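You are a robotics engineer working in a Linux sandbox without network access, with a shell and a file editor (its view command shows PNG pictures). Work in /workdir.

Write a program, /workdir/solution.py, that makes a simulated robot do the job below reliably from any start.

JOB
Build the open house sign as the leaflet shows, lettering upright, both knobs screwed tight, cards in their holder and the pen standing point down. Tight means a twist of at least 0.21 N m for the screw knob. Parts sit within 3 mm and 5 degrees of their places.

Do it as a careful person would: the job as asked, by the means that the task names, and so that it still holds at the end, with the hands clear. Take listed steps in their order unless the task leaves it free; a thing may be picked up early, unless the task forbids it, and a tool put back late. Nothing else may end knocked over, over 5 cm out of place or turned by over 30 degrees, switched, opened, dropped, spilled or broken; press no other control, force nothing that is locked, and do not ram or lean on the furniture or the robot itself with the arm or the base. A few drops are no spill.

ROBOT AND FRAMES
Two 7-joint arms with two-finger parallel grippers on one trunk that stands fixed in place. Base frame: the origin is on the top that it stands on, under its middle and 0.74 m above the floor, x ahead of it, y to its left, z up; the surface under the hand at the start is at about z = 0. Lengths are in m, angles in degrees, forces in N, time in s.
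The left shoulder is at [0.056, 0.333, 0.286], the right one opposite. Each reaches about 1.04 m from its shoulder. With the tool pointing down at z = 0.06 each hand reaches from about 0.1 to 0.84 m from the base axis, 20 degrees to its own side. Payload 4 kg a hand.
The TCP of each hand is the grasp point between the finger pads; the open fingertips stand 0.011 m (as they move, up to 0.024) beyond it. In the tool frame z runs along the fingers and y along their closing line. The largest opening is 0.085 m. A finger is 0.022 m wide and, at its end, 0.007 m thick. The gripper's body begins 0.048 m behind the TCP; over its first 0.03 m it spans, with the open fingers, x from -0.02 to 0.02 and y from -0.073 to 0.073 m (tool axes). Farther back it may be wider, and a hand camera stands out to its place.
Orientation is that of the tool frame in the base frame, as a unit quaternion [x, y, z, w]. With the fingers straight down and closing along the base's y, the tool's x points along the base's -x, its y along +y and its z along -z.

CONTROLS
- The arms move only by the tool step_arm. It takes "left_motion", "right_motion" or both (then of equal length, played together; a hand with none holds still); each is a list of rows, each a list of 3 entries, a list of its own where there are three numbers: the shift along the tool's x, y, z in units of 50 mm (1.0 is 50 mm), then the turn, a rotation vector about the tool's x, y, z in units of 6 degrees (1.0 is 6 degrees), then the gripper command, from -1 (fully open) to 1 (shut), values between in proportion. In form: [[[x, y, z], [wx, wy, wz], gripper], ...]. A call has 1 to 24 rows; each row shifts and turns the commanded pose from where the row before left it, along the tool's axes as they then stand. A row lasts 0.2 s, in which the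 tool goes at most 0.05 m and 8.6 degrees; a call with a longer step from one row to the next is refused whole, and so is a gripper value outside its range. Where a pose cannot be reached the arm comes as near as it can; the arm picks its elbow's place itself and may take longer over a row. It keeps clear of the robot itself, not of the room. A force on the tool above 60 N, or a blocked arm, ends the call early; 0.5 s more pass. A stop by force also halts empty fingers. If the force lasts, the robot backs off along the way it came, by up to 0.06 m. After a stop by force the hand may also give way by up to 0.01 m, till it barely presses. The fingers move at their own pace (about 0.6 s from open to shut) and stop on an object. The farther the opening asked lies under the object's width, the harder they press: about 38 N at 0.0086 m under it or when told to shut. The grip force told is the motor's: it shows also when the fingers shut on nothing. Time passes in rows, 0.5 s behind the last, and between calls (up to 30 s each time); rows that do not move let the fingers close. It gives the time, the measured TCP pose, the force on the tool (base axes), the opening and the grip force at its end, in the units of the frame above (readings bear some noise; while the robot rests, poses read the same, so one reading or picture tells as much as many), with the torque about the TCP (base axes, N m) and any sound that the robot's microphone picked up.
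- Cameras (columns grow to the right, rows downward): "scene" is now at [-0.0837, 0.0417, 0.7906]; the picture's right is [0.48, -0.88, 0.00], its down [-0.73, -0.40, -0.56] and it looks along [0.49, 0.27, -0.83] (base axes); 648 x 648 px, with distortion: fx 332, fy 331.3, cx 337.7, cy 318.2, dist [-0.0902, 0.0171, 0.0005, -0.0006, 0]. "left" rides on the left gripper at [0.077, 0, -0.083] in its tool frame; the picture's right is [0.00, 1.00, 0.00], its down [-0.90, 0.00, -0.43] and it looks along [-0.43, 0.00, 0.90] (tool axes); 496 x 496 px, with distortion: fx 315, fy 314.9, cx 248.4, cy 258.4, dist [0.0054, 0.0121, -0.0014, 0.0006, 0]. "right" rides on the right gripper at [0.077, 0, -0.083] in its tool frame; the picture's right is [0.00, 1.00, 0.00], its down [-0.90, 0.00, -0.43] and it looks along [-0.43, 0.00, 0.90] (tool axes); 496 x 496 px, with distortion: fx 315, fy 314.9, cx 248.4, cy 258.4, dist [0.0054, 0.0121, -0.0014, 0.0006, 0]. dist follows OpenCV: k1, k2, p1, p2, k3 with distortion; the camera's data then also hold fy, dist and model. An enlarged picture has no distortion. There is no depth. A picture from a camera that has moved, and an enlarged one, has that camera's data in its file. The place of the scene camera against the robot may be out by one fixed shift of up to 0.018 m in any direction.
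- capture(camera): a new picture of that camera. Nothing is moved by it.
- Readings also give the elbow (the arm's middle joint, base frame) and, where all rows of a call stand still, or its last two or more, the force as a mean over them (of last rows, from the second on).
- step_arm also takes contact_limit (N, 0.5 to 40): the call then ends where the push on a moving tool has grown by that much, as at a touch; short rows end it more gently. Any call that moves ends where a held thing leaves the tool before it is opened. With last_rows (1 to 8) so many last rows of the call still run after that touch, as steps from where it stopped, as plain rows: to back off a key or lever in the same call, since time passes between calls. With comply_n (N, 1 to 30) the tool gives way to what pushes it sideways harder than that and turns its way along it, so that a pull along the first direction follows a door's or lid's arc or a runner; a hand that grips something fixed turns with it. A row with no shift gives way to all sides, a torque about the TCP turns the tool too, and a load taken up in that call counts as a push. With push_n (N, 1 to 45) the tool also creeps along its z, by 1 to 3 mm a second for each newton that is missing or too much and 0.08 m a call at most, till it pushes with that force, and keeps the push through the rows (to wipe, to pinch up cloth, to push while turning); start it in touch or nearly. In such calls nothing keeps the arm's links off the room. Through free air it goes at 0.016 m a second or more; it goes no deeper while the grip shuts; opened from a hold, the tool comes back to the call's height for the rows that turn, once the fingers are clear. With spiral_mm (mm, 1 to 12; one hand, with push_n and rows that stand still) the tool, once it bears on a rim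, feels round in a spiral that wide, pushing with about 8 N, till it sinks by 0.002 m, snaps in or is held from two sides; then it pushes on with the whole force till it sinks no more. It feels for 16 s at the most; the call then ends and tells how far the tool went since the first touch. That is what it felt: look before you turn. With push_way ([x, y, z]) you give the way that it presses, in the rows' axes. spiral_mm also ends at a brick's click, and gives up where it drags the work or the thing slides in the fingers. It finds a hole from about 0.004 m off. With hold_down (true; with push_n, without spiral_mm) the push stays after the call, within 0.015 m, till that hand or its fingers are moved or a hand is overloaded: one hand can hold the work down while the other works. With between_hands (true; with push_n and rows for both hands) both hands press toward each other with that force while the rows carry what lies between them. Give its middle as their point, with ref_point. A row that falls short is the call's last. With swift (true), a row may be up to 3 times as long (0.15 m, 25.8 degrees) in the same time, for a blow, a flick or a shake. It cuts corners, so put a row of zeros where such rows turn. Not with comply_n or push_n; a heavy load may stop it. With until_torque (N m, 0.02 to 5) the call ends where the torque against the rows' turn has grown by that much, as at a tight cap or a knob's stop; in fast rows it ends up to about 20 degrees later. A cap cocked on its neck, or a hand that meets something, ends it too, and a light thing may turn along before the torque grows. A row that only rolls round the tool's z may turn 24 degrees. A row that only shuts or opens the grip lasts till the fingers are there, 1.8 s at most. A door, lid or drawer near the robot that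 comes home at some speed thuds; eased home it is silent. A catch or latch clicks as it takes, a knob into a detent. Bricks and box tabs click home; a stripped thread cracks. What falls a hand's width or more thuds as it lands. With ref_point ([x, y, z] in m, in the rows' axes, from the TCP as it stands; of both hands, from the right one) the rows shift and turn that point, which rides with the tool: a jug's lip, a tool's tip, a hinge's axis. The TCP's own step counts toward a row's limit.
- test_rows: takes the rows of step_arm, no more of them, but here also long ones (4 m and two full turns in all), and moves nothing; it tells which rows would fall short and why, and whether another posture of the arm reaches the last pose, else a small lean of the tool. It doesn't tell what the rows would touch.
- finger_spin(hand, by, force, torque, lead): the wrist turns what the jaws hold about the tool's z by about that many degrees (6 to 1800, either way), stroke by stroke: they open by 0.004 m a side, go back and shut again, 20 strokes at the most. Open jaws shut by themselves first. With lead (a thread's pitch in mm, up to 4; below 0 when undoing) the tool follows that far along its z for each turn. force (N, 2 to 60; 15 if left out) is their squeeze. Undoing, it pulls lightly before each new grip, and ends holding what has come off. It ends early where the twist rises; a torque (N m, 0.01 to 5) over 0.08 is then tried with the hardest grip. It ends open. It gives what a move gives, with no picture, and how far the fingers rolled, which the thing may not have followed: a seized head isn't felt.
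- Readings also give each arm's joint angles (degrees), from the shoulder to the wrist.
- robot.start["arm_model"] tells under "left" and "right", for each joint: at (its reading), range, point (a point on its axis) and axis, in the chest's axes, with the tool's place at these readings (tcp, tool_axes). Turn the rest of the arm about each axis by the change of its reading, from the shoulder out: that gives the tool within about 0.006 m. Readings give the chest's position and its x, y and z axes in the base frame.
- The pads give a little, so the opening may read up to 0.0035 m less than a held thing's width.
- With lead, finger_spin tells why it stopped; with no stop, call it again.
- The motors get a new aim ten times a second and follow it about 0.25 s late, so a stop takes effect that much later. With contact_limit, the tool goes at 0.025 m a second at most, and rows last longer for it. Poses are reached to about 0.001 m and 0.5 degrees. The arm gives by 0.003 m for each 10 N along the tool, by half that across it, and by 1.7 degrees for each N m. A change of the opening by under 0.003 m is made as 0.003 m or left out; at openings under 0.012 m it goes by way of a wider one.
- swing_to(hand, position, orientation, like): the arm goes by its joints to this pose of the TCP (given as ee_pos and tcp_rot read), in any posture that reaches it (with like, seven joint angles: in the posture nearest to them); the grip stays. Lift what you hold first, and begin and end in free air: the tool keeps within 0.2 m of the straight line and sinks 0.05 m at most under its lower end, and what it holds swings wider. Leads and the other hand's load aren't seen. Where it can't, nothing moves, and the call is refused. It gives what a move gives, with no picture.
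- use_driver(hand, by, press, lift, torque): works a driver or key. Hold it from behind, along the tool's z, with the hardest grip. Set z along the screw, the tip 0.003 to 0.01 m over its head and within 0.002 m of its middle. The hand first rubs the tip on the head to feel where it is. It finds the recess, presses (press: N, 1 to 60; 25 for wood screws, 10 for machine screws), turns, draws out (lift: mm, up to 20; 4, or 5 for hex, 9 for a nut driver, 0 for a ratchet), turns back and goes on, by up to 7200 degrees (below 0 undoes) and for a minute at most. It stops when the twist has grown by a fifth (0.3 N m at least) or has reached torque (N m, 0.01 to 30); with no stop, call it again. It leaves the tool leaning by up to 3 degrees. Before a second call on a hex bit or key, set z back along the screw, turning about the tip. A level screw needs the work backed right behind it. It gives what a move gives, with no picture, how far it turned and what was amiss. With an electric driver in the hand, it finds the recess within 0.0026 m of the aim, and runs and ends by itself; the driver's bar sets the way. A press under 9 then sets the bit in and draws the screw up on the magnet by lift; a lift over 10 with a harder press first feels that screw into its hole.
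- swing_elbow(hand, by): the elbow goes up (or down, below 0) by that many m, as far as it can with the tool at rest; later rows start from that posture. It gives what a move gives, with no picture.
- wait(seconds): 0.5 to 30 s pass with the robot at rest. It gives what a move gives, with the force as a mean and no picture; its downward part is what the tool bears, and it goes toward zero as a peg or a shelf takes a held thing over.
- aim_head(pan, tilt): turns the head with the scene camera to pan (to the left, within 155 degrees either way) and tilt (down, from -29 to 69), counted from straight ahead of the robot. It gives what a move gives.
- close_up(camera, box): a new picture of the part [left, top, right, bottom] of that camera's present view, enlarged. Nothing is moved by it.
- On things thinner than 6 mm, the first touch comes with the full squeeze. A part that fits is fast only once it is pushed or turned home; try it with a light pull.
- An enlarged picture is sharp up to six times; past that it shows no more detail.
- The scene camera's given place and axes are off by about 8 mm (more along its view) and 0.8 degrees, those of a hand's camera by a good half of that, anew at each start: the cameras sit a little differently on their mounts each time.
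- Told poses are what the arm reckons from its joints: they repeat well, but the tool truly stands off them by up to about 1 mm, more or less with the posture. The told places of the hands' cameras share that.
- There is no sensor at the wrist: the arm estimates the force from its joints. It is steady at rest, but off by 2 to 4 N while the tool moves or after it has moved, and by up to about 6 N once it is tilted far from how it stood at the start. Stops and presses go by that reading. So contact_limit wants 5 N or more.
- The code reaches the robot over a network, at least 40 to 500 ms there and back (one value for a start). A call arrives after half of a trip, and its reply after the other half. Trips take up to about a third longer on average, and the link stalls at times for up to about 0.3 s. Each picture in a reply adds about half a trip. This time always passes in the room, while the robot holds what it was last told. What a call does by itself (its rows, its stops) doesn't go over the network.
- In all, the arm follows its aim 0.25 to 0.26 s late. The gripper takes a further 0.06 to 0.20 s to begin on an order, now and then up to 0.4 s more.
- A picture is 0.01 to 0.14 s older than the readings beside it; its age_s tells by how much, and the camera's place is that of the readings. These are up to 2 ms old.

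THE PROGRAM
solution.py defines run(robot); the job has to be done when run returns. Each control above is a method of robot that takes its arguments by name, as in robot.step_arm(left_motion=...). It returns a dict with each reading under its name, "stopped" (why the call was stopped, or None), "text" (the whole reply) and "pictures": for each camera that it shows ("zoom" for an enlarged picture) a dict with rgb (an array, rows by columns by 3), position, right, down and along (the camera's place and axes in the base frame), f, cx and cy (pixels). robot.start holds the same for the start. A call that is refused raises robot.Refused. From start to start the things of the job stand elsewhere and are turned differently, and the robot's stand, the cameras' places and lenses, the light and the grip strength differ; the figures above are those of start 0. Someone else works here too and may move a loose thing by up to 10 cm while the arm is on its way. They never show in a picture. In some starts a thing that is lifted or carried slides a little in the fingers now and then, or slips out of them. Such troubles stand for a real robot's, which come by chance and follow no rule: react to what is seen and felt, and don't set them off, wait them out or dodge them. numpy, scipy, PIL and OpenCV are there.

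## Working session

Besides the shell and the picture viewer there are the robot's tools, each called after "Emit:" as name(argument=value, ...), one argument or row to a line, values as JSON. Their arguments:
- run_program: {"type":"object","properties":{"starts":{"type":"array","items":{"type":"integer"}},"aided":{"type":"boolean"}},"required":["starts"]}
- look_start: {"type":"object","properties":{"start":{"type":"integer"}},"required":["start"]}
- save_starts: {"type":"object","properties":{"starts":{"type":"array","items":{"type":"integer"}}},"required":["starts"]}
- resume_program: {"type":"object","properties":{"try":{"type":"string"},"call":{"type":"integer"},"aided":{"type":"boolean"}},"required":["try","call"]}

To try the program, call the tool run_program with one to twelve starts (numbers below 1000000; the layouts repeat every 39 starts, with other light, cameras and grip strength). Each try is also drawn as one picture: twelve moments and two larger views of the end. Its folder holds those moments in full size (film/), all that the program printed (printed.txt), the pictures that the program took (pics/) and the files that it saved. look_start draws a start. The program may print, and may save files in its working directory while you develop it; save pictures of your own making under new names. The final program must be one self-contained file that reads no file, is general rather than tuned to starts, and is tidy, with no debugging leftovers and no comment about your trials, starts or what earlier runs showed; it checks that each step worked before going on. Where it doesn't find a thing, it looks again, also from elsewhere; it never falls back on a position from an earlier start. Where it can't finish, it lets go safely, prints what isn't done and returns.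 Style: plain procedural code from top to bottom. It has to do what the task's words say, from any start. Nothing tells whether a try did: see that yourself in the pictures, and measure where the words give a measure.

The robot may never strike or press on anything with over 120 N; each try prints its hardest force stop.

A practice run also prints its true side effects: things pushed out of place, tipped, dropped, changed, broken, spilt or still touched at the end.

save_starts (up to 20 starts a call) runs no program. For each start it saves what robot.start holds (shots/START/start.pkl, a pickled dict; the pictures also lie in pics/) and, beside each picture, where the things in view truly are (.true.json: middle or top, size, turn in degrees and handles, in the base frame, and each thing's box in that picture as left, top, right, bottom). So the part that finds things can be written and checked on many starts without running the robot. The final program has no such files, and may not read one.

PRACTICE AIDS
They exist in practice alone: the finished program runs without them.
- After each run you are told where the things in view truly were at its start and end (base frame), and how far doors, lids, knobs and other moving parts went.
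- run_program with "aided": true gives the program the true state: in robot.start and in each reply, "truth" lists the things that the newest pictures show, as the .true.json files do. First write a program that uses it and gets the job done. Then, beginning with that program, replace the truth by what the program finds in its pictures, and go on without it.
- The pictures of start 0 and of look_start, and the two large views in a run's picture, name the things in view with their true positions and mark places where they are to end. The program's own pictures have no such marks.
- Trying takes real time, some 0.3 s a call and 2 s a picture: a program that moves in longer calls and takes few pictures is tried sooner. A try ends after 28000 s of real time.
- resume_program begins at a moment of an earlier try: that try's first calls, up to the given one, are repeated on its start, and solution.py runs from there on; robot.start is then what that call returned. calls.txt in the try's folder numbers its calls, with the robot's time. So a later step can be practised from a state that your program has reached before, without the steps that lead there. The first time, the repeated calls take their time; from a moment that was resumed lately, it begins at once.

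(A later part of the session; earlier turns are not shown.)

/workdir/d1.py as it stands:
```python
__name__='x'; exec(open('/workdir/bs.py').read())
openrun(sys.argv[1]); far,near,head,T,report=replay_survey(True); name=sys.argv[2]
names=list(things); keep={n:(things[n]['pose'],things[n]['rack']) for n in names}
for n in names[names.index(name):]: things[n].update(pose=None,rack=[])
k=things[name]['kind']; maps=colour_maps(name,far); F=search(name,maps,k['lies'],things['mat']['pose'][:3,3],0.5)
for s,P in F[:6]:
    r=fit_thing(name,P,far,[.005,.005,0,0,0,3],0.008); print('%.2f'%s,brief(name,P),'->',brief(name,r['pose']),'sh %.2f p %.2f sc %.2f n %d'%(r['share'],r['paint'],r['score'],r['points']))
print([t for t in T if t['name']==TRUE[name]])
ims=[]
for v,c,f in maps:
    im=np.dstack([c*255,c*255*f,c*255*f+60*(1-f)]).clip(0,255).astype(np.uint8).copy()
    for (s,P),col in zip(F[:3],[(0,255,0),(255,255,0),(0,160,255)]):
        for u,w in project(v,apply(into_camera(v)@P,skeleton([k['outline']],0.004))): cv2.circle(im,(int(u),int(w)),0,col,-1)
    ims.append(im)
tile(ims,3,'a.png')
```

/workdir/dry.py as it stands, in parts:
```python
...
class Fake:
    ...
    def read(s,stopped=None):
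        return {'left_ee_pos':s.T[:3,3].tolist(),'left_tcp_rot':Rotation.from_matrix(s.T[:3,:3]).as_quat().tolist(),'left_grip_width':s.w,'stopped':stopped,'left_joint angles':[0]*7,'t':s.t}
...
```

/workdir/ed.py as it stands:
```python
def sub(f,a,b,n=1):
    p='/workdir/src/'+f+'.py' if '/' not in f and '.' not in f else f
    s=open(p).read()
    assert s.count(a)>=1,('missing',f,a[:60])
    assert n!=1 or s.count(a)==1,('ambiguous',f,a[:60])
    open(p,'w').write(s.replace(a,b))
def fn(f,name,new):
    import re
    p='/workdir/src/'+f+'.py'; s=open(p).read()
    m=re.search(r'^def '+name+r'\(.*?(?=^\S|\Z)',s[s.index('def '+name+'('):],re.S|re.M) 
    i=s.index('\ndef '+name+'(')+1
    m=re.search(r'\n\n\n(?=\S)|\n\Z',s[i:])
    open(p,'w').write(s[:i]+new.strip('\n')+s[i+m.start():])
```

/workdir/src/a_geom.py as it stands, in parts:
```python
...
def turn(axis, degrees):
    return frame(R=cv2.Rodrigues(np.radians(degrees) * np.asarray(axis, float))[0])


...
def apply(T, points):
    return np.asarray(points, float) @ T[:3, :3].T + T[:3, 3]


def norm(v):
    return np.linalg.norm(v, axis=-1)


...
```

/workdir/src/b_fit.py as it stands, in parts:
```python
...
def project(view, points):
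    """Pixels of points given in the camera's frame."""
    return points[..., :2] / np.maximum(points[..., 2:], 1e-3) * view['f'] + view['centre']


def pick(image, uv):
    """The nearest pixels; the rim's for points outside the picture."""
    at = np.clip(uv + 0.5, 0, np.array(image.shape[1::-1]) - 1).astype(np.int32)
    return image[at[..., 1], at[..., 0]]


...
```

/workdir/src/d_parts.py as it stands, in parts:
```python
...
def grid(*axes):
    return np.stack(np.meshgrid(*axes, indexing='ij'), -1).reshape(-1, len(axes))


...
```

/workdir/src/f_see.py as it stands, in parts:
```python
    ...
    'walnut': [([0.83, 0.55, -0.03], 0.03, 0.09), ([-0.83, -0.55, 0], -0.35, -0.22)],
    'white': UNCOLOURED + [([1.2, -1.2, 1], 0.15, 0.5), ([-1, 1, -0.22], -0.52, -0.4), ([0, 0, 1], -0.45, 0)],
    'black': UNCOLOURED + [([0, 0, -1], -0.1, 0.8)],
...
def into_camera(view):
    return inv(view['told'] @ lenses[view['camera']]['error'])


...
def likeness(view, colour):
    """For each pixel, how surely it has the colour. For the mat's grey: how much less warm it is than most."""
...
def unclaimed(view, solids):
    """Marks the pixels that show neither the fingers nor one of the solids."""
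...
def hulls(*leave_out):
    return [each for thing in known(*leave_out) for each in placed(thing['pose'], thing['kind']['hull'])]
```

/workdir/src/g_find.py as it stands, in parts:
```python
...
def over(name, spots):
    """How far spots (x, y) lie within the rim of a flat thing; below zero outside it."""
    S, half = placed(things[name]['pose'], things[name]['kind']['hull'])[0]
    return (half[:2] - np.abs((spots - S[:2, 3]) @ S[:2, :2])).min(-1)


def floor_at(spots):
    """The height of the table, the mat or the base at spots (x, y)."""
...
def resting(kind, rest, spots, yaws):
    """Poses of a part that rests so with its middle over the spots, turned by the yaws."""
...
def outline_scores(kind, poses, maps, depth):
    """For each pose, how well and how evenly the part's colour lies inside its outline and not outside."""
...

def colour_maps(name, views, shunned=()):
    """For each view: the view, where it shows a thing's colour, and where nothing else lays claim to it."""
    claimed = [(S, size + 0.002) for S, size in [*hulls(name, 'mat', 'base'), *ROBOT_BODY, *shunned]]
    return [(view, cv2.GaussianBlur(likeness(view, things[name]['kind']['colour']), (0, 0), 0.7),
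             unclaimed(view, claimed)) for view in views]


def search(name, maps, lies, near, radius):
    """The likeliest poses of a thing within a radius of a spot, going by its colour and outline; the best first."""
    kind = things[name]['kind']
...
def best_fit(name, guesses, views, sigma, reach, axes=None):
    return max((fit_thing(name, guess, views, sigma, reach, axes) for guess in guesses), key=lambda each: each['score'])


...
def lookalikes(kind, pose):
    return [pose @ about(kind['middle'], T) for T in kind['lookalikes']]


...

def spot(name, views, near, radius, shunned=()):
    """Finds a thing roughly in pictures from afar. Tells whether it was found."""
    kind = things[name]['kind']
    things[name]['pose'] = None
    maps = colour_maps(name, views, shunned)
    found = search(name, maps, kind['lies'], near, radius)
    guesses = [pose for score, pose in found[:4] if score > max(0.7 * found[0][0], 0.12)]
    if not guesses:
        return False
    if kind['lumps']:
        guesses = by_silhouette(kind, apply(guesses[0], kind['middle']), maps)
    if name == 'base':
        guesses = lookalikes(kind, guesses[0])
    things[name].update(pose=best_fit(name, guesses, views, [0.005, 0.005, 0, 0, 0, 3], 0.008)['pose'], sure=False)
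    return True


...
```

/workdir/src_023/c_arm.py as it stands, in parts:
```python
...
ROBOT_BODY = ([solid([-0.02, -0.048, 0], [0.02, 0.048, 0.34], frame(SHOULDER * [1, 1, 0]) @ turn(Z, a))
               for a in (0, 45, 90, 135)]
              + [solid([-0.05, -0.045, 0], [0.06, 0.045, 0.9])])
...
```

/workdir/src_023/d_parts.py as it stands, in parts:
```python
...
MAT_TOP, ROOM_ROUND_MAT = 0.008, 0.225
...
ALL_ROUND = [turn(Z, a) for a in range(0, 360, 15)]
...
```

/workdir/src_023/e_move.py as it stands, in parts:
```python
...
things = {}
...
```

View /workdir/a.png

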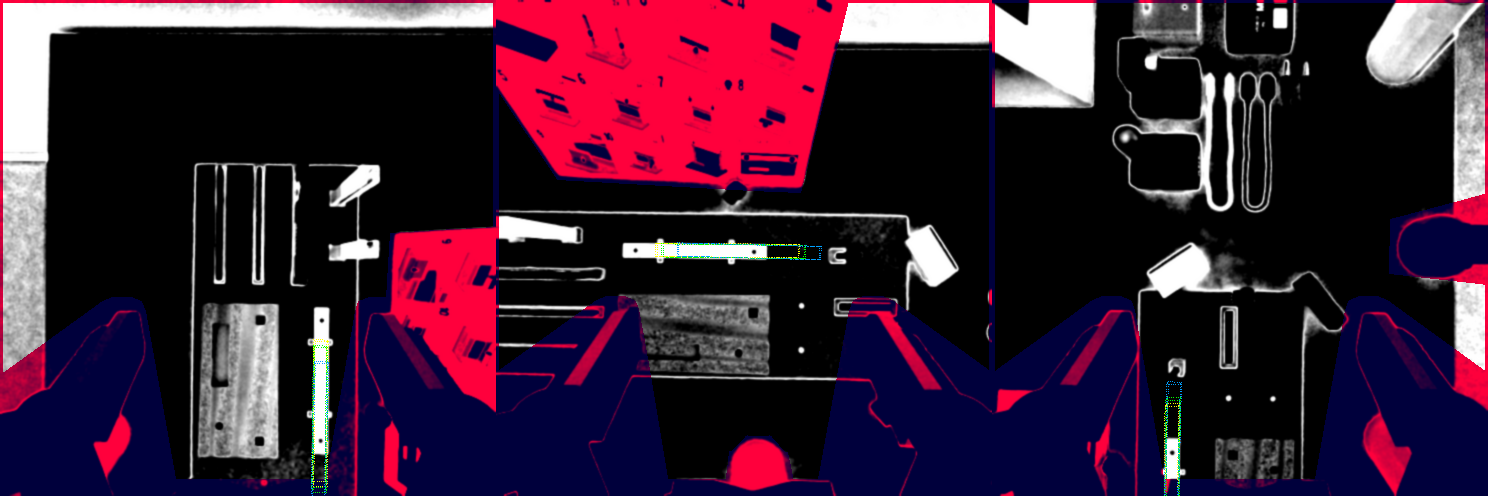

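```bash
cd /workdir && python - <<'E'
exec(open('ed.py').read())
fn('g_find','search','''
def colour_layer(maps, spots, height):
    """How much of the colour shows at a height over the floor at spots (x, y), in the views that see there."""
    points = np.c_[spots, floor_at(spots) + height]
    colours, counts = 0, 0.3
    for view, colour, free in maps:
        uv = project(view, apply(into_camera(view), points))
        colours, counts = colours + pick(colour * free, uv), counts + pick(free, uv)
    return np.float32(colours / counts)


def search(name, maps, near, radius):
    """The likeliest poses of a thing that rests within a radius of a spot, with their scores; the best first."""
    kind = things[name]['kind']
    S, half = kind['outline']
    step = np.clip(np.median(half) / 4, 0.003, 0.02)
    yaw_step = min(np.degrees(1.5 * step / half.max()), 15)
    ticks, around = (step * np.arange(-int(r / step) - 3, int(r / step) + 4) for r in (radius, norm(half)))
    spots, cells = near[:2] + grid(ticks, ticks), grid(around, around, [0])
    allowed = name == 'mat' or (norm(spots) > 0.075) & (over('mat', spots) > -ROOM_ROUND_MAT)
    found = []
    for rest in kind['lies']:
        box = resting(kind, rest, np.full((1, 2), 9.0), np.zeros(1))[0] @ S
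        rises = np.array([-0.7, 0, 0.7] if np.abs(box[2, :3]) @ half > 0.016 else [0]) * (np.abs(box[2, :3]) @ half)
        layers = [colour_layer(maps, spots, box[2, 3] + rise).reshape(len(ticks), -1) for rise in rises]
        yaws = np.arange(0, 360 if rest[2, 2] < 0.99 else 1 if kind['twins'] is ALL_ROUND else 180, yaw_step)
        hints, best_yaws = np.zeros((2, len(spots)))
        for yaw in yaws:
            hint = 0
            for rise, layer in zip(rises, layers):
                outside = (np.abs((cells + rise * Z) @ (turn(Z, yaw) @ box)[:3, :3]) - half).max(1) / step
                inside, ring = outside < 0.5, (outside > 0.5) & (outside < 2.5)
                kernel = np.float32(inside / inside.sum() - 0.7 * ring / ring.sum()).reshape(len(around), -1)
                hint = hint + cv2.filter2D(layer, -1, kernel).ravel() * allowed / len(rises)
            hints, best_yaws = np.maximum(hints, hint), np.where(hint > hints, yaw, best_yaws)
        for _ in range(6):
            if hints.max() < 0.05:
                break
            top = np.r_[spots[np.argmax(hints)], best_yaws[np.argmax(hints)]]
            hints[norm(spots - top[:2]) < max(half.max() / 2, 0.02)] = 0
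            for wide in (3, 1):
                trials = top + grid(*[np.linspace(-wide, wide, 7)] * 3) * [step, step, yaw_step]
                poses = resting(kind, rest, trials[:, :2], trials[:, 2])
                scores = outline_scores(kind, poses, maps, 0.75 * step)
                top = trials[np.argmax(scores)]
            found.append((scores.max(), poses[np.argmax(scores)]))
    return sorted(found, key=lambda each: -each[0])
''')
fn('g_find','colour_maps','''
def colour_maps(name, views, shunned=()):
    """For each view: the view, where it shows a thing's colour, and where nothing else lays claim to it."""
    colour, floors = things[name]['kind']['colour'], ('mat', 'base') if things[name]['moved'] else ('mat',)
    claimed = [(S, half + 0.002) for S, half in [*hulls(name, *floors), *ROBOT_BODY, *shunned]]
    speck = np.ones((3, 3) if colour == 'white' else (1, 1), np.uint8)
    return [(view, cv2.GaussianBlur(cv2.morphologyEx(likeness(view, colour), cv2.MORPH_OPEN, speck), (0, 0), 0.7),
             unclaimed(view, claimed)) for view in views]
''')
fn('g_find','spot','''
def spot(name, views, near, radius, shunned=()):
    """Finds a thing roughly in pictures from afar. Tells whether it was found."""
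    kind = things[name]['kind']
    things[name].update(pose=None, sure=False)
    found = search(name, colour_maps(name, views, shunned), near, radius)
    guesses = [pose for score, pose in found[:4] if score > max(0.8 * found[0][0], 0.12)]
    if name == 'base':
        guesses = [each for guess in guesses for each in lookalikes(kind, guess)]
    if guesses:
        things[name]['pose'] = best_fit(name, guesses, views, [0.005, 0.005, 0, 0, 0, 3], 0.006)['pose']
    return bool(guesses)
''')
sub('f_see',"    'white': UNCOLOURED + [([1.2, -1.2, 1], 0.15, 0.5), ([-1, 1, -0.22], -0.52, -0.4), ([0, 0, 1], -0.45, 0)],","    'white': UNCOLOURED + [([1.2, -1.2, 1], 0.15, 0.5), ([-1, 1, -0.22], -0.52, -0.4), ([0, 0, 1], -0.45, 0),\n                           ([-0.83, -0.55, 0], -0.09, -0.04)],")
E
sed -i "s/search(name,maps,k\['lies'\],/search(name,maps,/" d1.py; time python bs.py
```

```text
/021_start0  base ? rail 0.6 post 2.6 post 2.0 red  7.9 gree 2.0 blue 5.1 pen 1.8 knob 5.0/-90 knob 3.8/-90 hold 51.6/83 card 1.9
/021_start3  base ? rail 1.1 post 0.7 post 3.9 red  7.5 gree 3.3 blue 2.5 pen 0.9 knob 4.3/-90 knob 6.0/-90 hold 637.7 card 0.9
/021_start4  base ? rail 1.2 post 2.3 post 4.2 red  7.5 gree 4.5 blue 3.5 pen 0.6 knob 5.2/-90 knob 8.3/-90 hold 6.3 card 1.1
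/021_start6  base ? rail 0.6 post 3.8 post 313.6 red  1.3 gree 2.5 blue 1.5 pen 0.9 knob 4.1/-90 knob 5.1/-90 hold 0.5 card 0.9
/023_start0  base 1.2 rail 1.6 post 1.5 post 2.1 red  0.9 gree 1.8 blue 4.4 pen 2.1 knob 4.8/-90 knob 3.7/-90 hold 51.7/83 card 2.0
023_start40  base 0.6 rail 1.0 post 0.5 post 207.1/90 red  2.6 gree 0.4 blue 0.4 pen 0.4 knob 1.3/-157 knob 6.1/-90 hold 7.1 card 1.0
023_start41  base 0.9 rail 1.3 post 1.0 post 0.7 red  7.0 gree 2.9 blue 2.0 pen 1.1 knob 3.9/-90 knob 4.2/-90 hold 5.3 card 3.8
023_start51  base 0.5 rail 1.8 post 3.2 post 3.6 red  8.4 gree 4.5 blue 3.9 pen 1.3 knob 4.8/-90 knob 4.4/-123 hold 5.6 card 1.9
023_start54  base 0.7 rail 0.8 post 1.1 post 1.9 red  14.1 gree 0.8 blue 1.2 pen 0.5 knob 5.1/-90 knob 4.0/-90 hold 4.7/-25 card 5.5
023_start55  base 0.9 rail 0.5 post 0.7 post 1.4 red  1.2 gree 1.7 blue 2.0 pen 0.9 knob 3.1/-99 knob 5.6/-90 hold 7.0/-16 card 0.8
023_start59  base 0.9 rail 0.6 post 1.8 post 5.0 red  7.4 gree 2.4 blue 1.6 pen 0.2 knob 5.7/-90 knob NONE hold 0.9 card 395.0/90
023_start64  base 0.7 rail 0.8 post 0.3 post 0.1 red  7.6 gree 1.2 blue 4.0 pen 1.2 knob 5.5/-90 knob 6.1/-90 hold 319.8 card 7.9/-10
023_start66  base 0.6 rail 0.6 post 1.0 post 2.2 red  6.8 gree 0.9 blue 2.8 pen 0.8 knob 5.2/-90 knob 4.3/-99 hold 607.3 card 0.8
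023_start67  base 0.5 rail 0.6 post 0.7 post 0.8 red  0.3 gree 1.9 blue 2.7 pen 1.9 knob 4.5/-90 knob 5.7/-90 hold 29.5 card 1.4
/023_start7  base 0.7 rail 266.6 post 1.1 post 504.1 red  0.5 gree NONE blue 1.1 pen 0.9 knob 4.9/-90 knob NONE hold 0.4 card 242.1/90
023_start72  base 0.5 rail 0.7 post 1.8 post 1.4 red  13.5 gree 1.9 blue 1.8 pen 0.4 knob 5.3/-90 knob 3.9/-90 hold 4.0 card 7.1
real	3m2.629s
user	3m33.840s
sys	0m0.190s
```

```bash
cd /workdir && ls && wc -l src/*.py
```

```text
a.png
b.png
bs.py
build.sh
c.png
col.pkl
col1.py
col2.py
col3.py
d1.py
dd.sh
dev.py
devreach.py
devsurvey.py
dry.py
e1.py
ed.py
lg
m1.py
m2.py
m3.py
m4.py
m5.py
m6.py
mont.py
off.py
pics
resume.txt
runs
sh.py
shots
sm.py
solution.py
src
src_021
src_023
start0
t1.py
t2.py
t3.py
t4.py
t5.py
t6.py
t7.py
tab.py
tr.py
v1.py
why.py
  142 src/a_geom.py
  118 src/b_fit.py
  104 src/c_arm.py
  193 src/d_parts.py
  169 src/e_move.py
  133 src/f_see.py
  303 src/g_find.py
  145 src/h_plan.py
  524 src/i_job.py
 1831 total
```

```bash
cd /workdir && cat src/a_geom.py src/b_fit.py src/d_parts.py
```

```text
import cv2
import numpy as np
from scipy.spatial.transform import Rotation

# ---------------------------------------------------------------- frames

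X, Y, Z = np.eye(3)


def frame(p=(0, 0, 0), R=None):
    T = np.eye(4)
    T[:3, 3] = p
    if R is not None:
        T[:3, :3] = R
    return T


def turn(axis, degrees):
    return frame(R=cv2.Rodrigues(np.radians(degrees) * np.asarray(axis, float))[0])


def nudge(x):
    """Frame from a shift (m) and a rotation vector (degrees)."""
    return frame(x[:3], cv2.Rodrigues(np.radians(np.asarray(x[3:6], float)))[0])


def offset(T):
    """Shift (m) and rotation vector (degrees) of a frame."""
    return np.r_[T[:3, 3], np.degrees(Rotation.from_matrix(T[:3, :3]).as_rotvec())]


def inv(T):
    return frame(-T[:3, :3].T @ T[:3, 3], T[:3, :3].T)


def apply(T, points):
    return np.asarray(points, float) @ T[:3, :3].T + T[:3, 3]


def norm(v):
    return np.linalg.norm(v, axis=-1)


def unit(v):
    v = np.asarray(v, float)
    return v / np.maximum(norm(v), 1e-12)[..., None]


def angle(a, b):
    return np.degrees(np.arccos(np.clip(unit(a) @ unit(b), -1, 1)))


def heading(v):
    return np.degrees(np.arctan2(v[1], v[0]))


def wrap(degrees):
    return (degrees + 180) % 360 - 180


def shifted(T, d):
    return frame(d) @ T


def about(point, T):
    """The turn T taken about a point."""
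    return frame(point) @ T @ frame(-np.asarray(point))


# ---------------------------------------------------------------- edge models
# An edge is a row: two ends, the normals of its two faces, 1 if it shows only as an outline, and 1 if its faces
# have the thing's colour.

def box_edges(lo, hi):
    rows = []
    for k in range(3):
        i, j = (k + 1) % 3, (k + 2) % 3
        for si in (-1, 1):
            for sj in (-1, 1):
                a = np.array(lo, float)
                a[i], a[j] = (hi if si > 0 else lo)[i], (hi if sj > 0 else lo)[j]
                b = a.copy()
                b[k] = hi[k]
                rows.append(np.r_[a, b, si * np.eye(3)[i], sj * np.eye(3)[j], 0, 1])
    return np.array(rows)


def rim_edges(corners, z, up=Z):
    pts = np.c_[np.array(corners, float), np.full(len(corners), z)]
    return np.array([np.r_[a, b, up, up, 0, 0] for a, b in zip(pts, np.roll(pts, -1, 0))])


def rectangle(x, y, half_x, half_y):
    return [(x - half_x, y - half_y), (x + half_x, y - half_y), (x + half_x, y + half_y), (x - half_x, y + half_y)]


def circle(x, y, radius, sides=24):
    a = np.arange(sides) * 2 * np.pi / sides
    return np.c_[x + radius * np.cos(a), y + radius * np.sin(a)]


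def lathe_edges(profile, creases=(), sides=36):
    """Edges of a body turned about z from (radius, z) points that go from foot to top."""
    a = np.arange(sides + 1) * 2 * np.pi / sides
    ring = np.c_[np.cos(a), np.sin(a), 0 * a]
    between = unit(ring[1:] + ring[:-1])
    points = [r * ring + z * Z for r, z in profile]
    faces = [unit((z1 - z0) * between + (r0 - r1) * Z) for (r0, z0), (r1, z1) in zip(profile, profile[1:])]
    faces = [np.tile(-Z, (sides, 1))] + faces + [np.tile(Z, (sides, 1))]
    rows = []
    for k, p in enumerate(points):
        rows.append(np.c_[p[:-1], p[1:], faces[k], faces[k + 1], np.tile([k not in creases, 1], (sides, 1))])
        if k:
            rows.append(np.c_[points[k - 1][:-1], p[:-1], faces[k], np.roll(faces[k], 1, 0), np.ones((sides, 2))])
    return np.vstack(rows)


def unpainted(edges):
    return np.c_[edges[:, :13], np.zeros(len(edges))]


def solid(lo, hi, T=None):
    """A box as its middle's frame and its half sizes."""
    lo, hi = np.array(lo, float), np.array(hi, float)
    middle = frame((lo + hi) / 2)
    return (middle if T is None else T @ middle), (hi - lo) / 2


def placed(T, solids):
    return [(T @ S, half) for S, half in solids]


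def hidden(eye, points, solids, margin=0.0):
    """Which points lie behind one of the solids, seen from the eye."""
    out = np.zeros(len(points), bool)
    for S, half in solids:
        o = (eye - S[:3, 3]) @ S[:3, :3]
        d = (points - eye) @ S[:3, :3] + 1e-12
        t0, t1 = (-half - margin - o) / d, (half + margin - o) / d
        near, far = np.minimum(t0, t1).max(1), np.maximum(t0, t1).min(1)
        out |= (near < far) & (near < 1) & (near > 0)
    return out

# ---------------------------------------------------------------- fitting models to pictures

CROWD = 60  # more points than this on a model in one picture add little: their errors are alike


def project(view, points):
    """Pixels of points given in the camera's frame."""
    return points[..., :2] / np.maximum(points[..., 2:], 1e-3) * view['f'] + view['centre']


def pick(image, uv):
    """The nearest pixels; the rim's for points outside the picture."""
    at = np.clip(uv + 0.5, 0, np.array(image.shape[1::-1]) - 1).astype(np.int32)
    return image[at[..., 1], at[..., 0]]


def edge_points(view, model, M, screens=(), step=5.0):
    """Points on the edges that show, closer on short ones; M leads into the camera's frame.

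    Also gives each point's edge, with 1 in the place for outlines wherever it is one in this view."""
    E = model['edges'].copy()
    eye = np.linalg.inv(M)[:3, 3]
    sight = unit(eye - (E[:, :3] + E[:, 3:6]) / 2)
    first, second = (sight * E[:, 6:9]).sum(1) > 0, (sight * E[:, 9:12]).sum(1) > 0
    shown = np.where(E[:, 12] > 0, first != second, first | second)
    E[:, 12] = first != second
    E = E[shown & (apply(M, E[:, :3])[:, 2] > 0.02) & (apply(M, E[:, 3:6])[:, 2] > 0.02)]
    length = np.minimum(norm(project(view, apply(M, E[:, :3])) - project(view, apply(M, E[:, 3:6]))), 4000)
    size, square = norm(E[:, :3] - E[:, 3:6]), np.abs(E[:, 6:12]).sum(1) == 2
    length *= np.where(square & (size > 0.005), np.sqrt(size.max(initial=0) / size) ** 0.8, 1)
    ends = np.cumsum(length)
    marks = np.arange(step / 2, ends[-1] if len(ends) else 0, step)
    which = np.searchsorted(ends, marks)
    E = E[which]
    points = E[:, 3:6] - ((ends[which] - marks) / length[which])[:, None] * (E[:, 3:6] - E[:, :3])
    seen = pick(view['open'], project(view, apply(M, points))) > 0
    points, E = points[seen], E[seen]
    seen = ~hidden(eye, points, model['cores'], -0.0004) & ~hidden(np.zeros(3), apply(M, points), screens, -0.0004)
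    return points[seen], E[seen]


def edge_normals(view, M, points, edges):
    """The points' pixels, and the directions across their edges there, which lead out of the thing."""
    uv = project(view, apply(M, points))
    along, out = (project(view, apply(M, points + 1e-4 * unit(way))) - uv
                  for way in (edges[:, 3:6] - edges[:, :3], edges[:, 6:9] + edges[:, 9:12]))
    normal = unit(along)[:, ::-1] * [1, -1]
    return uv, np.where((normal * out).sum(1, keepdims=True) < 0, -normal, normal)


def sample(image, uv):
    uv = uv.astype(np.float32)
    return cv2.remap(image, uv[..., 0], uv[..., 1], cv2.INTER_LINEAR, borderMode=cv2.BORDER_REPLICATE)


def nearest_edges(view, colour, edges, uv, normal, reach, scale):
    """For each point the likeliest edge across it: how far off in pixels, and how clear (0 to 1).

    An edge is likelier with the thing's colour on its inner side and, if it is an outline, not on its outer one."""
    span = int(np.ceil(reach)) + 2
    steps = np.arange(-span, span + 1)
    line = uv[:, None] + steps[None, :, None] * normal[:, None]
    side = (normal[:, ::-1] * [1, -1])[:, None]
    profile = sum(sample(view['image'], line + k * side) for k in (-2, -1, 0, 1, 2)) / 5
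    slope = norm(profile[:, 2:] - profile[:, :-2])
    mid, before, after = slope[:, 1:-1], slope[:, :-2], slope[:, 2:]
    clear = mid ** 2 / (mid ** 2 + view['faint'] ** 2) * ((mid >= before) & (mid > after))
    paint = likeness(view, colour)
    inner = np.maximum(*(sample(paint, line[:, 2:-2] - k * normal[:, None]) for k in (1.5, 3)))
    outer = np.maximum(*(sample(paint, line[:, 2:-2] + k * normal[:, None]) for k in (3, 3 + 0.002 * scale)))
    suits = np.where(edges[:, 12:13] > 0, inner * (1 - 0.65 * outer), np.minimum(inner, outer))
    suits = np.where(edges[:, 13:] > 0, suits + 0.05, 1)
    best = np.argmax(clear * suits * mid ** 0.3 * np.exp(-0.5 * (steps[2:-2] / (0.6 * reach)) ** 2), 1)
    m, b, a, clear, suits = (each[np.arange(len(uv)), best] for each in (mid, before, after, clear, suits))
    fine = np.clip(0.5 * (a - b) / np.maximum(2 * m - a - b, 1e-9), -0.5, 0.5)
    return steps[2:-2][best] + fine, clear * np.minimum(suits / 0.35, 1)


def fit(jobs, sigma, reach, step=5.0):
    """Finds the numbers x (0 give or take sigma) that lay models on their edges in pictures.

    A job is (view, model, function from x to the model's frame in the camera's, screens in the camera's frame).
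    reach is how far off (m) the edges may be at first. Gives x and, for each job, how many edge points it has and found."""
    sigma = np.array(sigma, float)
    x = np.zeros(len(sigma))
    free = np.flatnonzero(sigma)
    tally = np.zeros((len(jobs), 2))
    for narrowing in (1, 0.6, 0.35, 0.2, 0.1, 0.05, 0):
        marks = []
        for k, (view, model, place, screens) in enumerate(jobs):
            M = place(x)
            points, edges = edge_points(view, model, M, screens, step)
            tally[k] = 0
            if len(points) < 4:
                continue
            uv, normal = edge_normals(view, M, points, edges)
            scale = view['f'] / np.median(apply(M, points)[:, 2])
            pixels = np.clip(reach * narrowing * scale, 2.5, 60)
            off, clear = nearest_edges(view, model['colour'], edges, uv, normal, pixels, scale)
            tally[k] = len(off), np.sum(clear * np.exp(-0.5 * (off / max(1.2, 0.0003 * scale)) ** 2))
            marks.append((view, place, points, uv + off[:, None] * normal, normal, clear / (1 + len(off) / CROWD), pixels))
        for _ in range(3):
            H, g = np.eye(len(free)), -x[free] / sigma[free]
            for view, place, points, goal, normal, clear, pixels in marks:
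                M = place(x)
                now = project(view, apply(M, points))
                miss = ((goal - now) * normal).sum(1)
                J = np.zeros((len(points), len(free)))
                for i, k in enumerate(free):
                    moved = place(x + 1e-3 * sigma * (np.arange(len(x)) == k))
                    if not np.array_equal(moved, M):
                        J[:, i] = ((project(view, apply(moved, points)) - now) * normal).sum(1) * 1e3
                weight = clear / (1 + (miss / (0.3 * pixels)) ** 2) ** 2 / (0.6 * pixels) ** 2
                H += J.T @ (weight[:, None] * J)
                g += J.T @ (weight * miss)
            x[free] += np.linalg.solve(H, g) * sigma[free]
    return x, tally

# ---------------------------------------------------------------- the parts of the kit
# Each part's frame has z up and y along the sign, as the part stands in the finished sign.

MAT_TOP, ROOM_ROUND_MAT = 0.008, 0.225
POST_X, POST_Y, POST_HEIGHT, STUD_TOP = 0.035, 0.098, 0.148, 0.167
RECESS, PEN_HOLE = (-0.03, 0.04, -0.007), (-0.03, -0.075, -0.018)
KNOB_SHAPE = [(0.0109, 0), (0.0109, 0.0124), (0.0147, 0.016), (0.0147, 0.028), (0.0102, 0.0344), (0.005, 0.0369)]
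PEN_SHAPE = [(0.0035, 0), (0.0055, 0.003), (0.0055, 0.028), (0.0055, 0.12), (0.004, 0.128)]
UPRIGHT, ON_FACE, ON_END = [np.eye(4)], [turn(Y, 90)], [turn(X, 90)]
HALF_TURNS = [np.eye(4), turn(Z, 180)]
ALL_ROUND = [turn(Z, a) for a in range(0, 360, 15)]
SKEWS = [0, 7, -7, 15, -15, 24, -24, 34, -34, 45, -45]
BLOCK_SKEWS = [(a, 0, 0.0007 * abs(a)) for a in SKEWS]


def grid(*axes):
    return np.stack(np.meshgrid(*axes, indexing='ij'), -1).reshape(-1, len(axes))


def steps(first, last, step):
    return np.linspace(first, last, int(np.ceil((last - first) / step - 1e-6)) + 1)


def skeleton(solids, spacing):
    """Points along the edges of solids."""
    points = []
    for S, half in solids:
        inner = grid(*(steps(-h, h, spacing) for h in half))
        points.append(apply(S, inner[(np.abs(inner) > half - 1e-9).sum(1) >= 2]))
    return np.vstack(points)


def face_points(S, half):
    """Points well within the faces of a solid."""
    shares = grid(*[[-1, -0.7, -0.25, 0.25, 0.7, 1]] * 3)
    return apply(S, shares[(np.abs(shares) == 1).sum(1) == 1] * half)


def ways_to_grip(lo, hi, axis, points, leans, enough, seats=((0, 0, 0),)):
    """Tool poses that close across one axis of the box lo..hi, with one of its points at one of the tool's seats.

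    Gives the poses, their widths, and their pad areas on the box as a share of what is enough."""
    lo, hi, across = np.array(lo), np.array(hi), np.eye(3)[axis]
    way = -Z if axis < 2 else X
    square = frame(R=np.c_[np.cross(across, way), across, way])
    attitudes = [turn(across, a) @ square @ flip @ inv(frame(seat)) for a in leans for flip in HALF_TURNS for seat in seats]
    poses = np.array([shifted(T, p + across * ((lo + hi) / 2 - p)) for p in points for T in attitudes])
    width = hi[axis] - lo[axis]
    pad = grid(steps(-0.01, 0.01, 0.002), [0], fingertip(width) - steps(0.001, 0.037, 0.002))
    spots = pad @ poses[:, :3, :3].transpose(0, 2, 1) + poses[:, None, :3, 3]
    hold = ((spots > lo) & (spots < hi)).all(2).sum(1) * 4e-6 / enough
    return poses[hold > 0.6], np.full((hold > 0.6).sum(), width), hold[hold > 0.6]


def make_kind(colour, hull, edges=None, cores=None, outline=None, grips=(), **more):
    """All that is known of a kind of part.

    hull: boxes that hold it, the main one first; cores: boxes within it; outline: the box that it looks like;
    twins: turns that leave it the same; lookalikes: turns that leave its outline nearly the same;
    lies: how it may be found; rests: how it may be put down; rack: the boxes of the rack that it comes in;
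    marks: spots of another colour; lumps: its convex pieces; bias: how much upright poses are favoured;
    skews: how far it may be turned and tipped by the closing fingers, and how much wider they open for that."""
    hull = [solid(*box) for box in hull]
    kind = dict(colour=colour, hull=hull, middle=hull[0][0][:3, 3], skin=skeleton(hull, 0.016),
                cores=hull if cores is None else [solid(*box) for box in cores],
                outline=solid(*outline) if outline else hull[0],
                edges=np.vstack(edges or [box_edges(S[:3, 3] - half, S[:3, 3] + half) for S, half in hull]),
                twins=UPRIGHT, lookalikes=UPRIGHT, lies=UPRIGHT, rests=[], rack=[], marks=[], lumps=[],
                bias=0.0, skews=[(0, 0, 0)])
    kind.update(more)
    kind['paint'] = [(colour, face_points(*kind['outline']))] + kind['marks']
    if grips:
        poses, widths, holds = (np.concatenate(each) for each in zip(*(ways_to_grip(*grip) for grip in grips)))
        fits = clearance(poses, balls_at(widths + 0.007), hull, -1) > 0.002
        poses, widths, holds = poses[fits], widths[fits], holds[fits]
        sights = (kind['skin'] - (poses @ MOUNT)[:, None, :3, 3]) @ (poses @ MOUNT)[:, :3, :3]
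        unseen = (sights[..., 1] < -0.77 * sights[..., 2]).any(1)
        aside = norm((poses[:, :3, 3] + 0.006 * poses[:, :3, 2] - kind['middle'])[:, :2])
        kind.update(grasps=poses, widths=widths,
                    costs=12 * np.maximum(1 - holds, 0) ** 2 + 1.5 * unseen + (aside / 0.035) ** 2)
    return kind


def base_kind():
    body = [-0.065, -0.125, -0.026], [0.065, 0.125, 0]
    holes = [rectangle(POST_X, y, 0.0073, 0.0073) for y in (-POST_Y, POST_Y)]
    holes += [circle(*PEN_HOLE[:2], 0.006), rectangle(*RECESS[:2], 0.014, 0.051)]
    return make_kind('walnut', [body], [box_edges(*body)] + [rim_edges(hole, 0) for hole in holes],
                     lookalikes=HALF_TURNS)


def leaflet_kind():
    kind = make_kind('white', [([-0.001, -0.21, 0], [0.001, 0.21, 0.31])], lies=[turn(Y, 31)])
    prop = solid([-0.001, -0.21, -0.27], [0.001, 0.21, 0], frame([0, 0, 0.31]) @ turn(Y, -38))
    kind['hull'] = kind['hull'] + [prop]
    kind['skin'] = skeleton(kind['hull'], 0.05)
    return kind


def post_kind():
    body = [-0.01, -0.01, 0], [0.01, 0.01, POST_HEIGHT]
    tenon = [-0.007, -0.007, -0.018], [0.007, 0.007, 0]
    stud = [-0.004, -0.004, POST_HEIGHT], [0.004, 0.004, STUD_TOP]
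    box = box_edges(*body)
    notched = (box[:, [1, 2, 4, 5]] == [0.01, POST_HEIGHT] * 2).all(1)
    notch = [(-0.01, 0.01), (-0.005, 0.01), (-0.005, 0.004), (0.005, 0.004), (0.005, 0.01), (0.01, 0.01)]
    edges = [box[~notched], rim_edges(notch, POST_HEIGHT)[:-1], box_edges([-0.007, -0.007, -0.016], tenon[1]),
             unpainted(lathe_edges([(0.004, POST_HEIGHT), (0.004, STUD_TOP - 0.002), (0.003, STUD_TOP)], [2], 16)),
             [np.r_[x, 0.01, 0, x, 0.01, POST_HEIGHT - 0.01, Y, Y, 0, 0] for x in (-0.0036, 0.0036)]]
    points = grid([0], [0], [0.13, 0.115, 0.1, 0.085])
    return make_kind('white', [body, tenon, stud], edges,
                     [body, ([-0.0028, -0.0028, POST_HEIGHT], [0.0028, 0.0028, STUD_TOP - 0.0005])],
                     grips=[(*body, axis, points, range(-90, 91, 15), 5e-4) for axis in (0, 1)],
                     lookalikes=ALL_ROUND[::2], lies=[frame(0.002 * Z)] + ON_FACE, rests=ON_FACE + ON_END,
                     rack=[solid([-0.014, -0.014, -0.018], [0.014, 0.014, 0])])


def panel_kind(colour, height, sunk):
    body = [-0.003, -0.093, 0], [0.003, 0.093, height]
    points = grid([0], steps(-0.024, 0.024, 0.006), height + steps(-0.006, 0.015, 0.003))
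    return make_kind(colour, [body], grips=[(*body, 0, points, range(-24, 25, 3), 4e-4)],
                     lies=UPRIGHT + ON_FACE, rack=[solid([-0.011, -0.1, 0], [0.011, 0.1, sunk])])


def rail_kind():
    body = [-0.011, -0.118, 0], [0.011, 0.118, 0.01]
    holes = [rim_edges(circle(0, y, 0.0049), 0.01) for y in (-POST_Y, POST_Y)]
    points = grid([0], steps(-0.024, 0.024, 0.006), steps(0.006, 0.021, 0.003))
    return make_kind('white', [body], [box_edges(*body)] + holes,
                     grips=[(*body, 0, points, range(-24, 1, 6), 2.2e-4)], twins=HALF_TURNS,
                     lies=[frame(0.012 * Z)] + UPRIGHT, rests=UPRIGHT,
                     rack=[solid([-0.021, y - 0.006, -0.012], [0.021, y + 0.006, 0]) for y in (-0.059, 0.059)])


def knob_kind():
    band = [-0.015, -0.0025, 0.0155], [0.015, 0.0025, 0.0285]
    seats = grid([-0.005, 0, 0.005], [0], [0.005, 0.009, 0.013, 0.017])
    rings = [np.c_[circle(0, 0, r, 12), np.full(12, z)] for r, z in KNOB_SHAPE]
    return make_kind('brass', [([-0.015, -0.015, 0], [0.015, 0.015, 0.0373])], [lathe_edges(KNOB_SHAPE, [0])],
                     [([-0.0075, -0.0075, 0], [0.0075, 0.0075, 0.034]), ([-0.01, -0.01, 0.016], [0.01, 0.01, 0.028])],
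                     ([-0.0105, -0.0105, 0.005], [0.0105, 0.0105, 0.033]),
                     [(*band, 0, [0.022 * Z], steps(-180, 0, 7.5), 5.5e-5, seats),
                      ([-0.004, -0.004, 0], [0.004, 0.004, 0.037], 2, [0 * Z], [0], 9e-5, seats)],
                     twins=ALL_ROUND, rests=UPRIGHT + ON_END, lumps=[np.vstack(rings[:2]), np.vstack(rings[1:])],
                     skews=[(a, tip, 0.0001 * np.hypot(a, tip)) for tip in (0, 20, -20) for a in SKEWS])


def block_grips(body):
    """Grips by the faces from above, and by the upper and lower edge for a block that lies on a face."""
    height, along = body[1][2], steps(-0.048, 0.048, 0.008)
    off_face = np.outer([-1, 1], body[1][0] + np.array([0.004, 0.009, 0.011, 0.013])).ravel()
    return [(*body, 0, grid([0], along, steps(height - 0.021, height + 0.009, 0.005)), steps(-75, 0, 7.5), 3.5e-4),
            (*body, 2, grid(off_face, along, [0]), [-45, -30, 0, 30, 45, 135, 150, 180, 210, 225], 1.7e-4)]


def holder_kind():
    body = [-0.013, -0.05, 0], [0.013, 0.05, 0.028]
    return make_kind('black', [body], [box_edges(*body), rim_edges(rectangle(0, 0, 0.0081, 0.046), 0.028)],
                     grips=block_grips(body), bias=0.1, skews=BLOCK_SKEWS, twins=HALF_TURNS,
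                     lies=UPRIGHT + ON_END, rests=UPRIGHT + ON_END,
                     lookalikes=[turn(Y, a) for a in (0, -12, 12, -25, 25, 90, 180, 270)])


def cards_kind():
    body = [-0.007, -0.0445, 0], [0.007, 0.0445, 0.051]
    stripe = [np.r_[side * 0.007, -0.0445, 0.047, side * 0.007, 0.0445, 0.047, side * X, side * X, 0, 0]
              for side in (-1, 1)]
    return make_kind('white', [body], [box_edges(*body), stripe], grips=block_grips(body), twins=HALF_TURNS,
                     skews=BLOCK_SKEWS, lies=UPRIGHT + ON_FACE + ON_END, rests=UPRIGHT + ON_FACE + ON_END,
                     lookalikes=[np.eye(4), turn(Y, 10), turn(Y, -10), turn(X, 180)],
                     marks=[('teal', grid([-0.007, 0.007], steps(-0.04, 0.04, 0.01), [0.049]))])


def pen_kind():
    barrel = [-0.0055, -0.002, 0.03], [0.0055, 0.002, 0.118]
    return make_kind('teal', [([-0.0055, -0.0055, 0], [0.0055, 0.0055, 0.128])], [unpainted(lathe_edges(PEN_SHAPE[:3], [], 24)), lathe_edges(PEN_SHAPE[2:], [2], 24)],
                     [([-0.0038, -0.0038, 0.003], [0.0038, 0.0038, 0.12])],
                     ([-0.004, -0.004, 0.028], [0.004, 0.004, 0.126]),
                     [(*barrel, 0, grid([0], [0], [0.095, 0.11]), steps(-90, 0, 7.5), 9e-5,
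                       grid([0], [0], [0.006, 0.014]))],
                     twins=ALL_ROUND, lies=UPRIGHT + ON_END, rests=ON_END, lookalikes=[np.eye(4), turn(X, 180)],
                     rack=[solid([-0.012, -0.012, 0], [0.012, 0.012, 0.022])])


def make_kit():
    """The things of the job, in the order in which they are looked for."""
    post, knob = post_kind(), knob_kind()
    return {'mat': make_kind('grey', [([-0.14, -0.36, 0], [0.14, 0.36, MAT_TOP])]), 'base': base_kind(),
            'leaflet': leaflet_kind(), 'rail': rail_kind(), 'first post': post, 'second post': post,
            'red panel': panel_kind('red', 0.086, 0.03), 'green strip': panel_kind('green', 0.03, 0.013),
            'blue strip': panel_kind('blue', 0.03, 0.013), 'pen': pen_kind(), 'first knob': knob,
            'second knob': knob, 'holder': holder_kind(), 'cards': cards_kind()}
```

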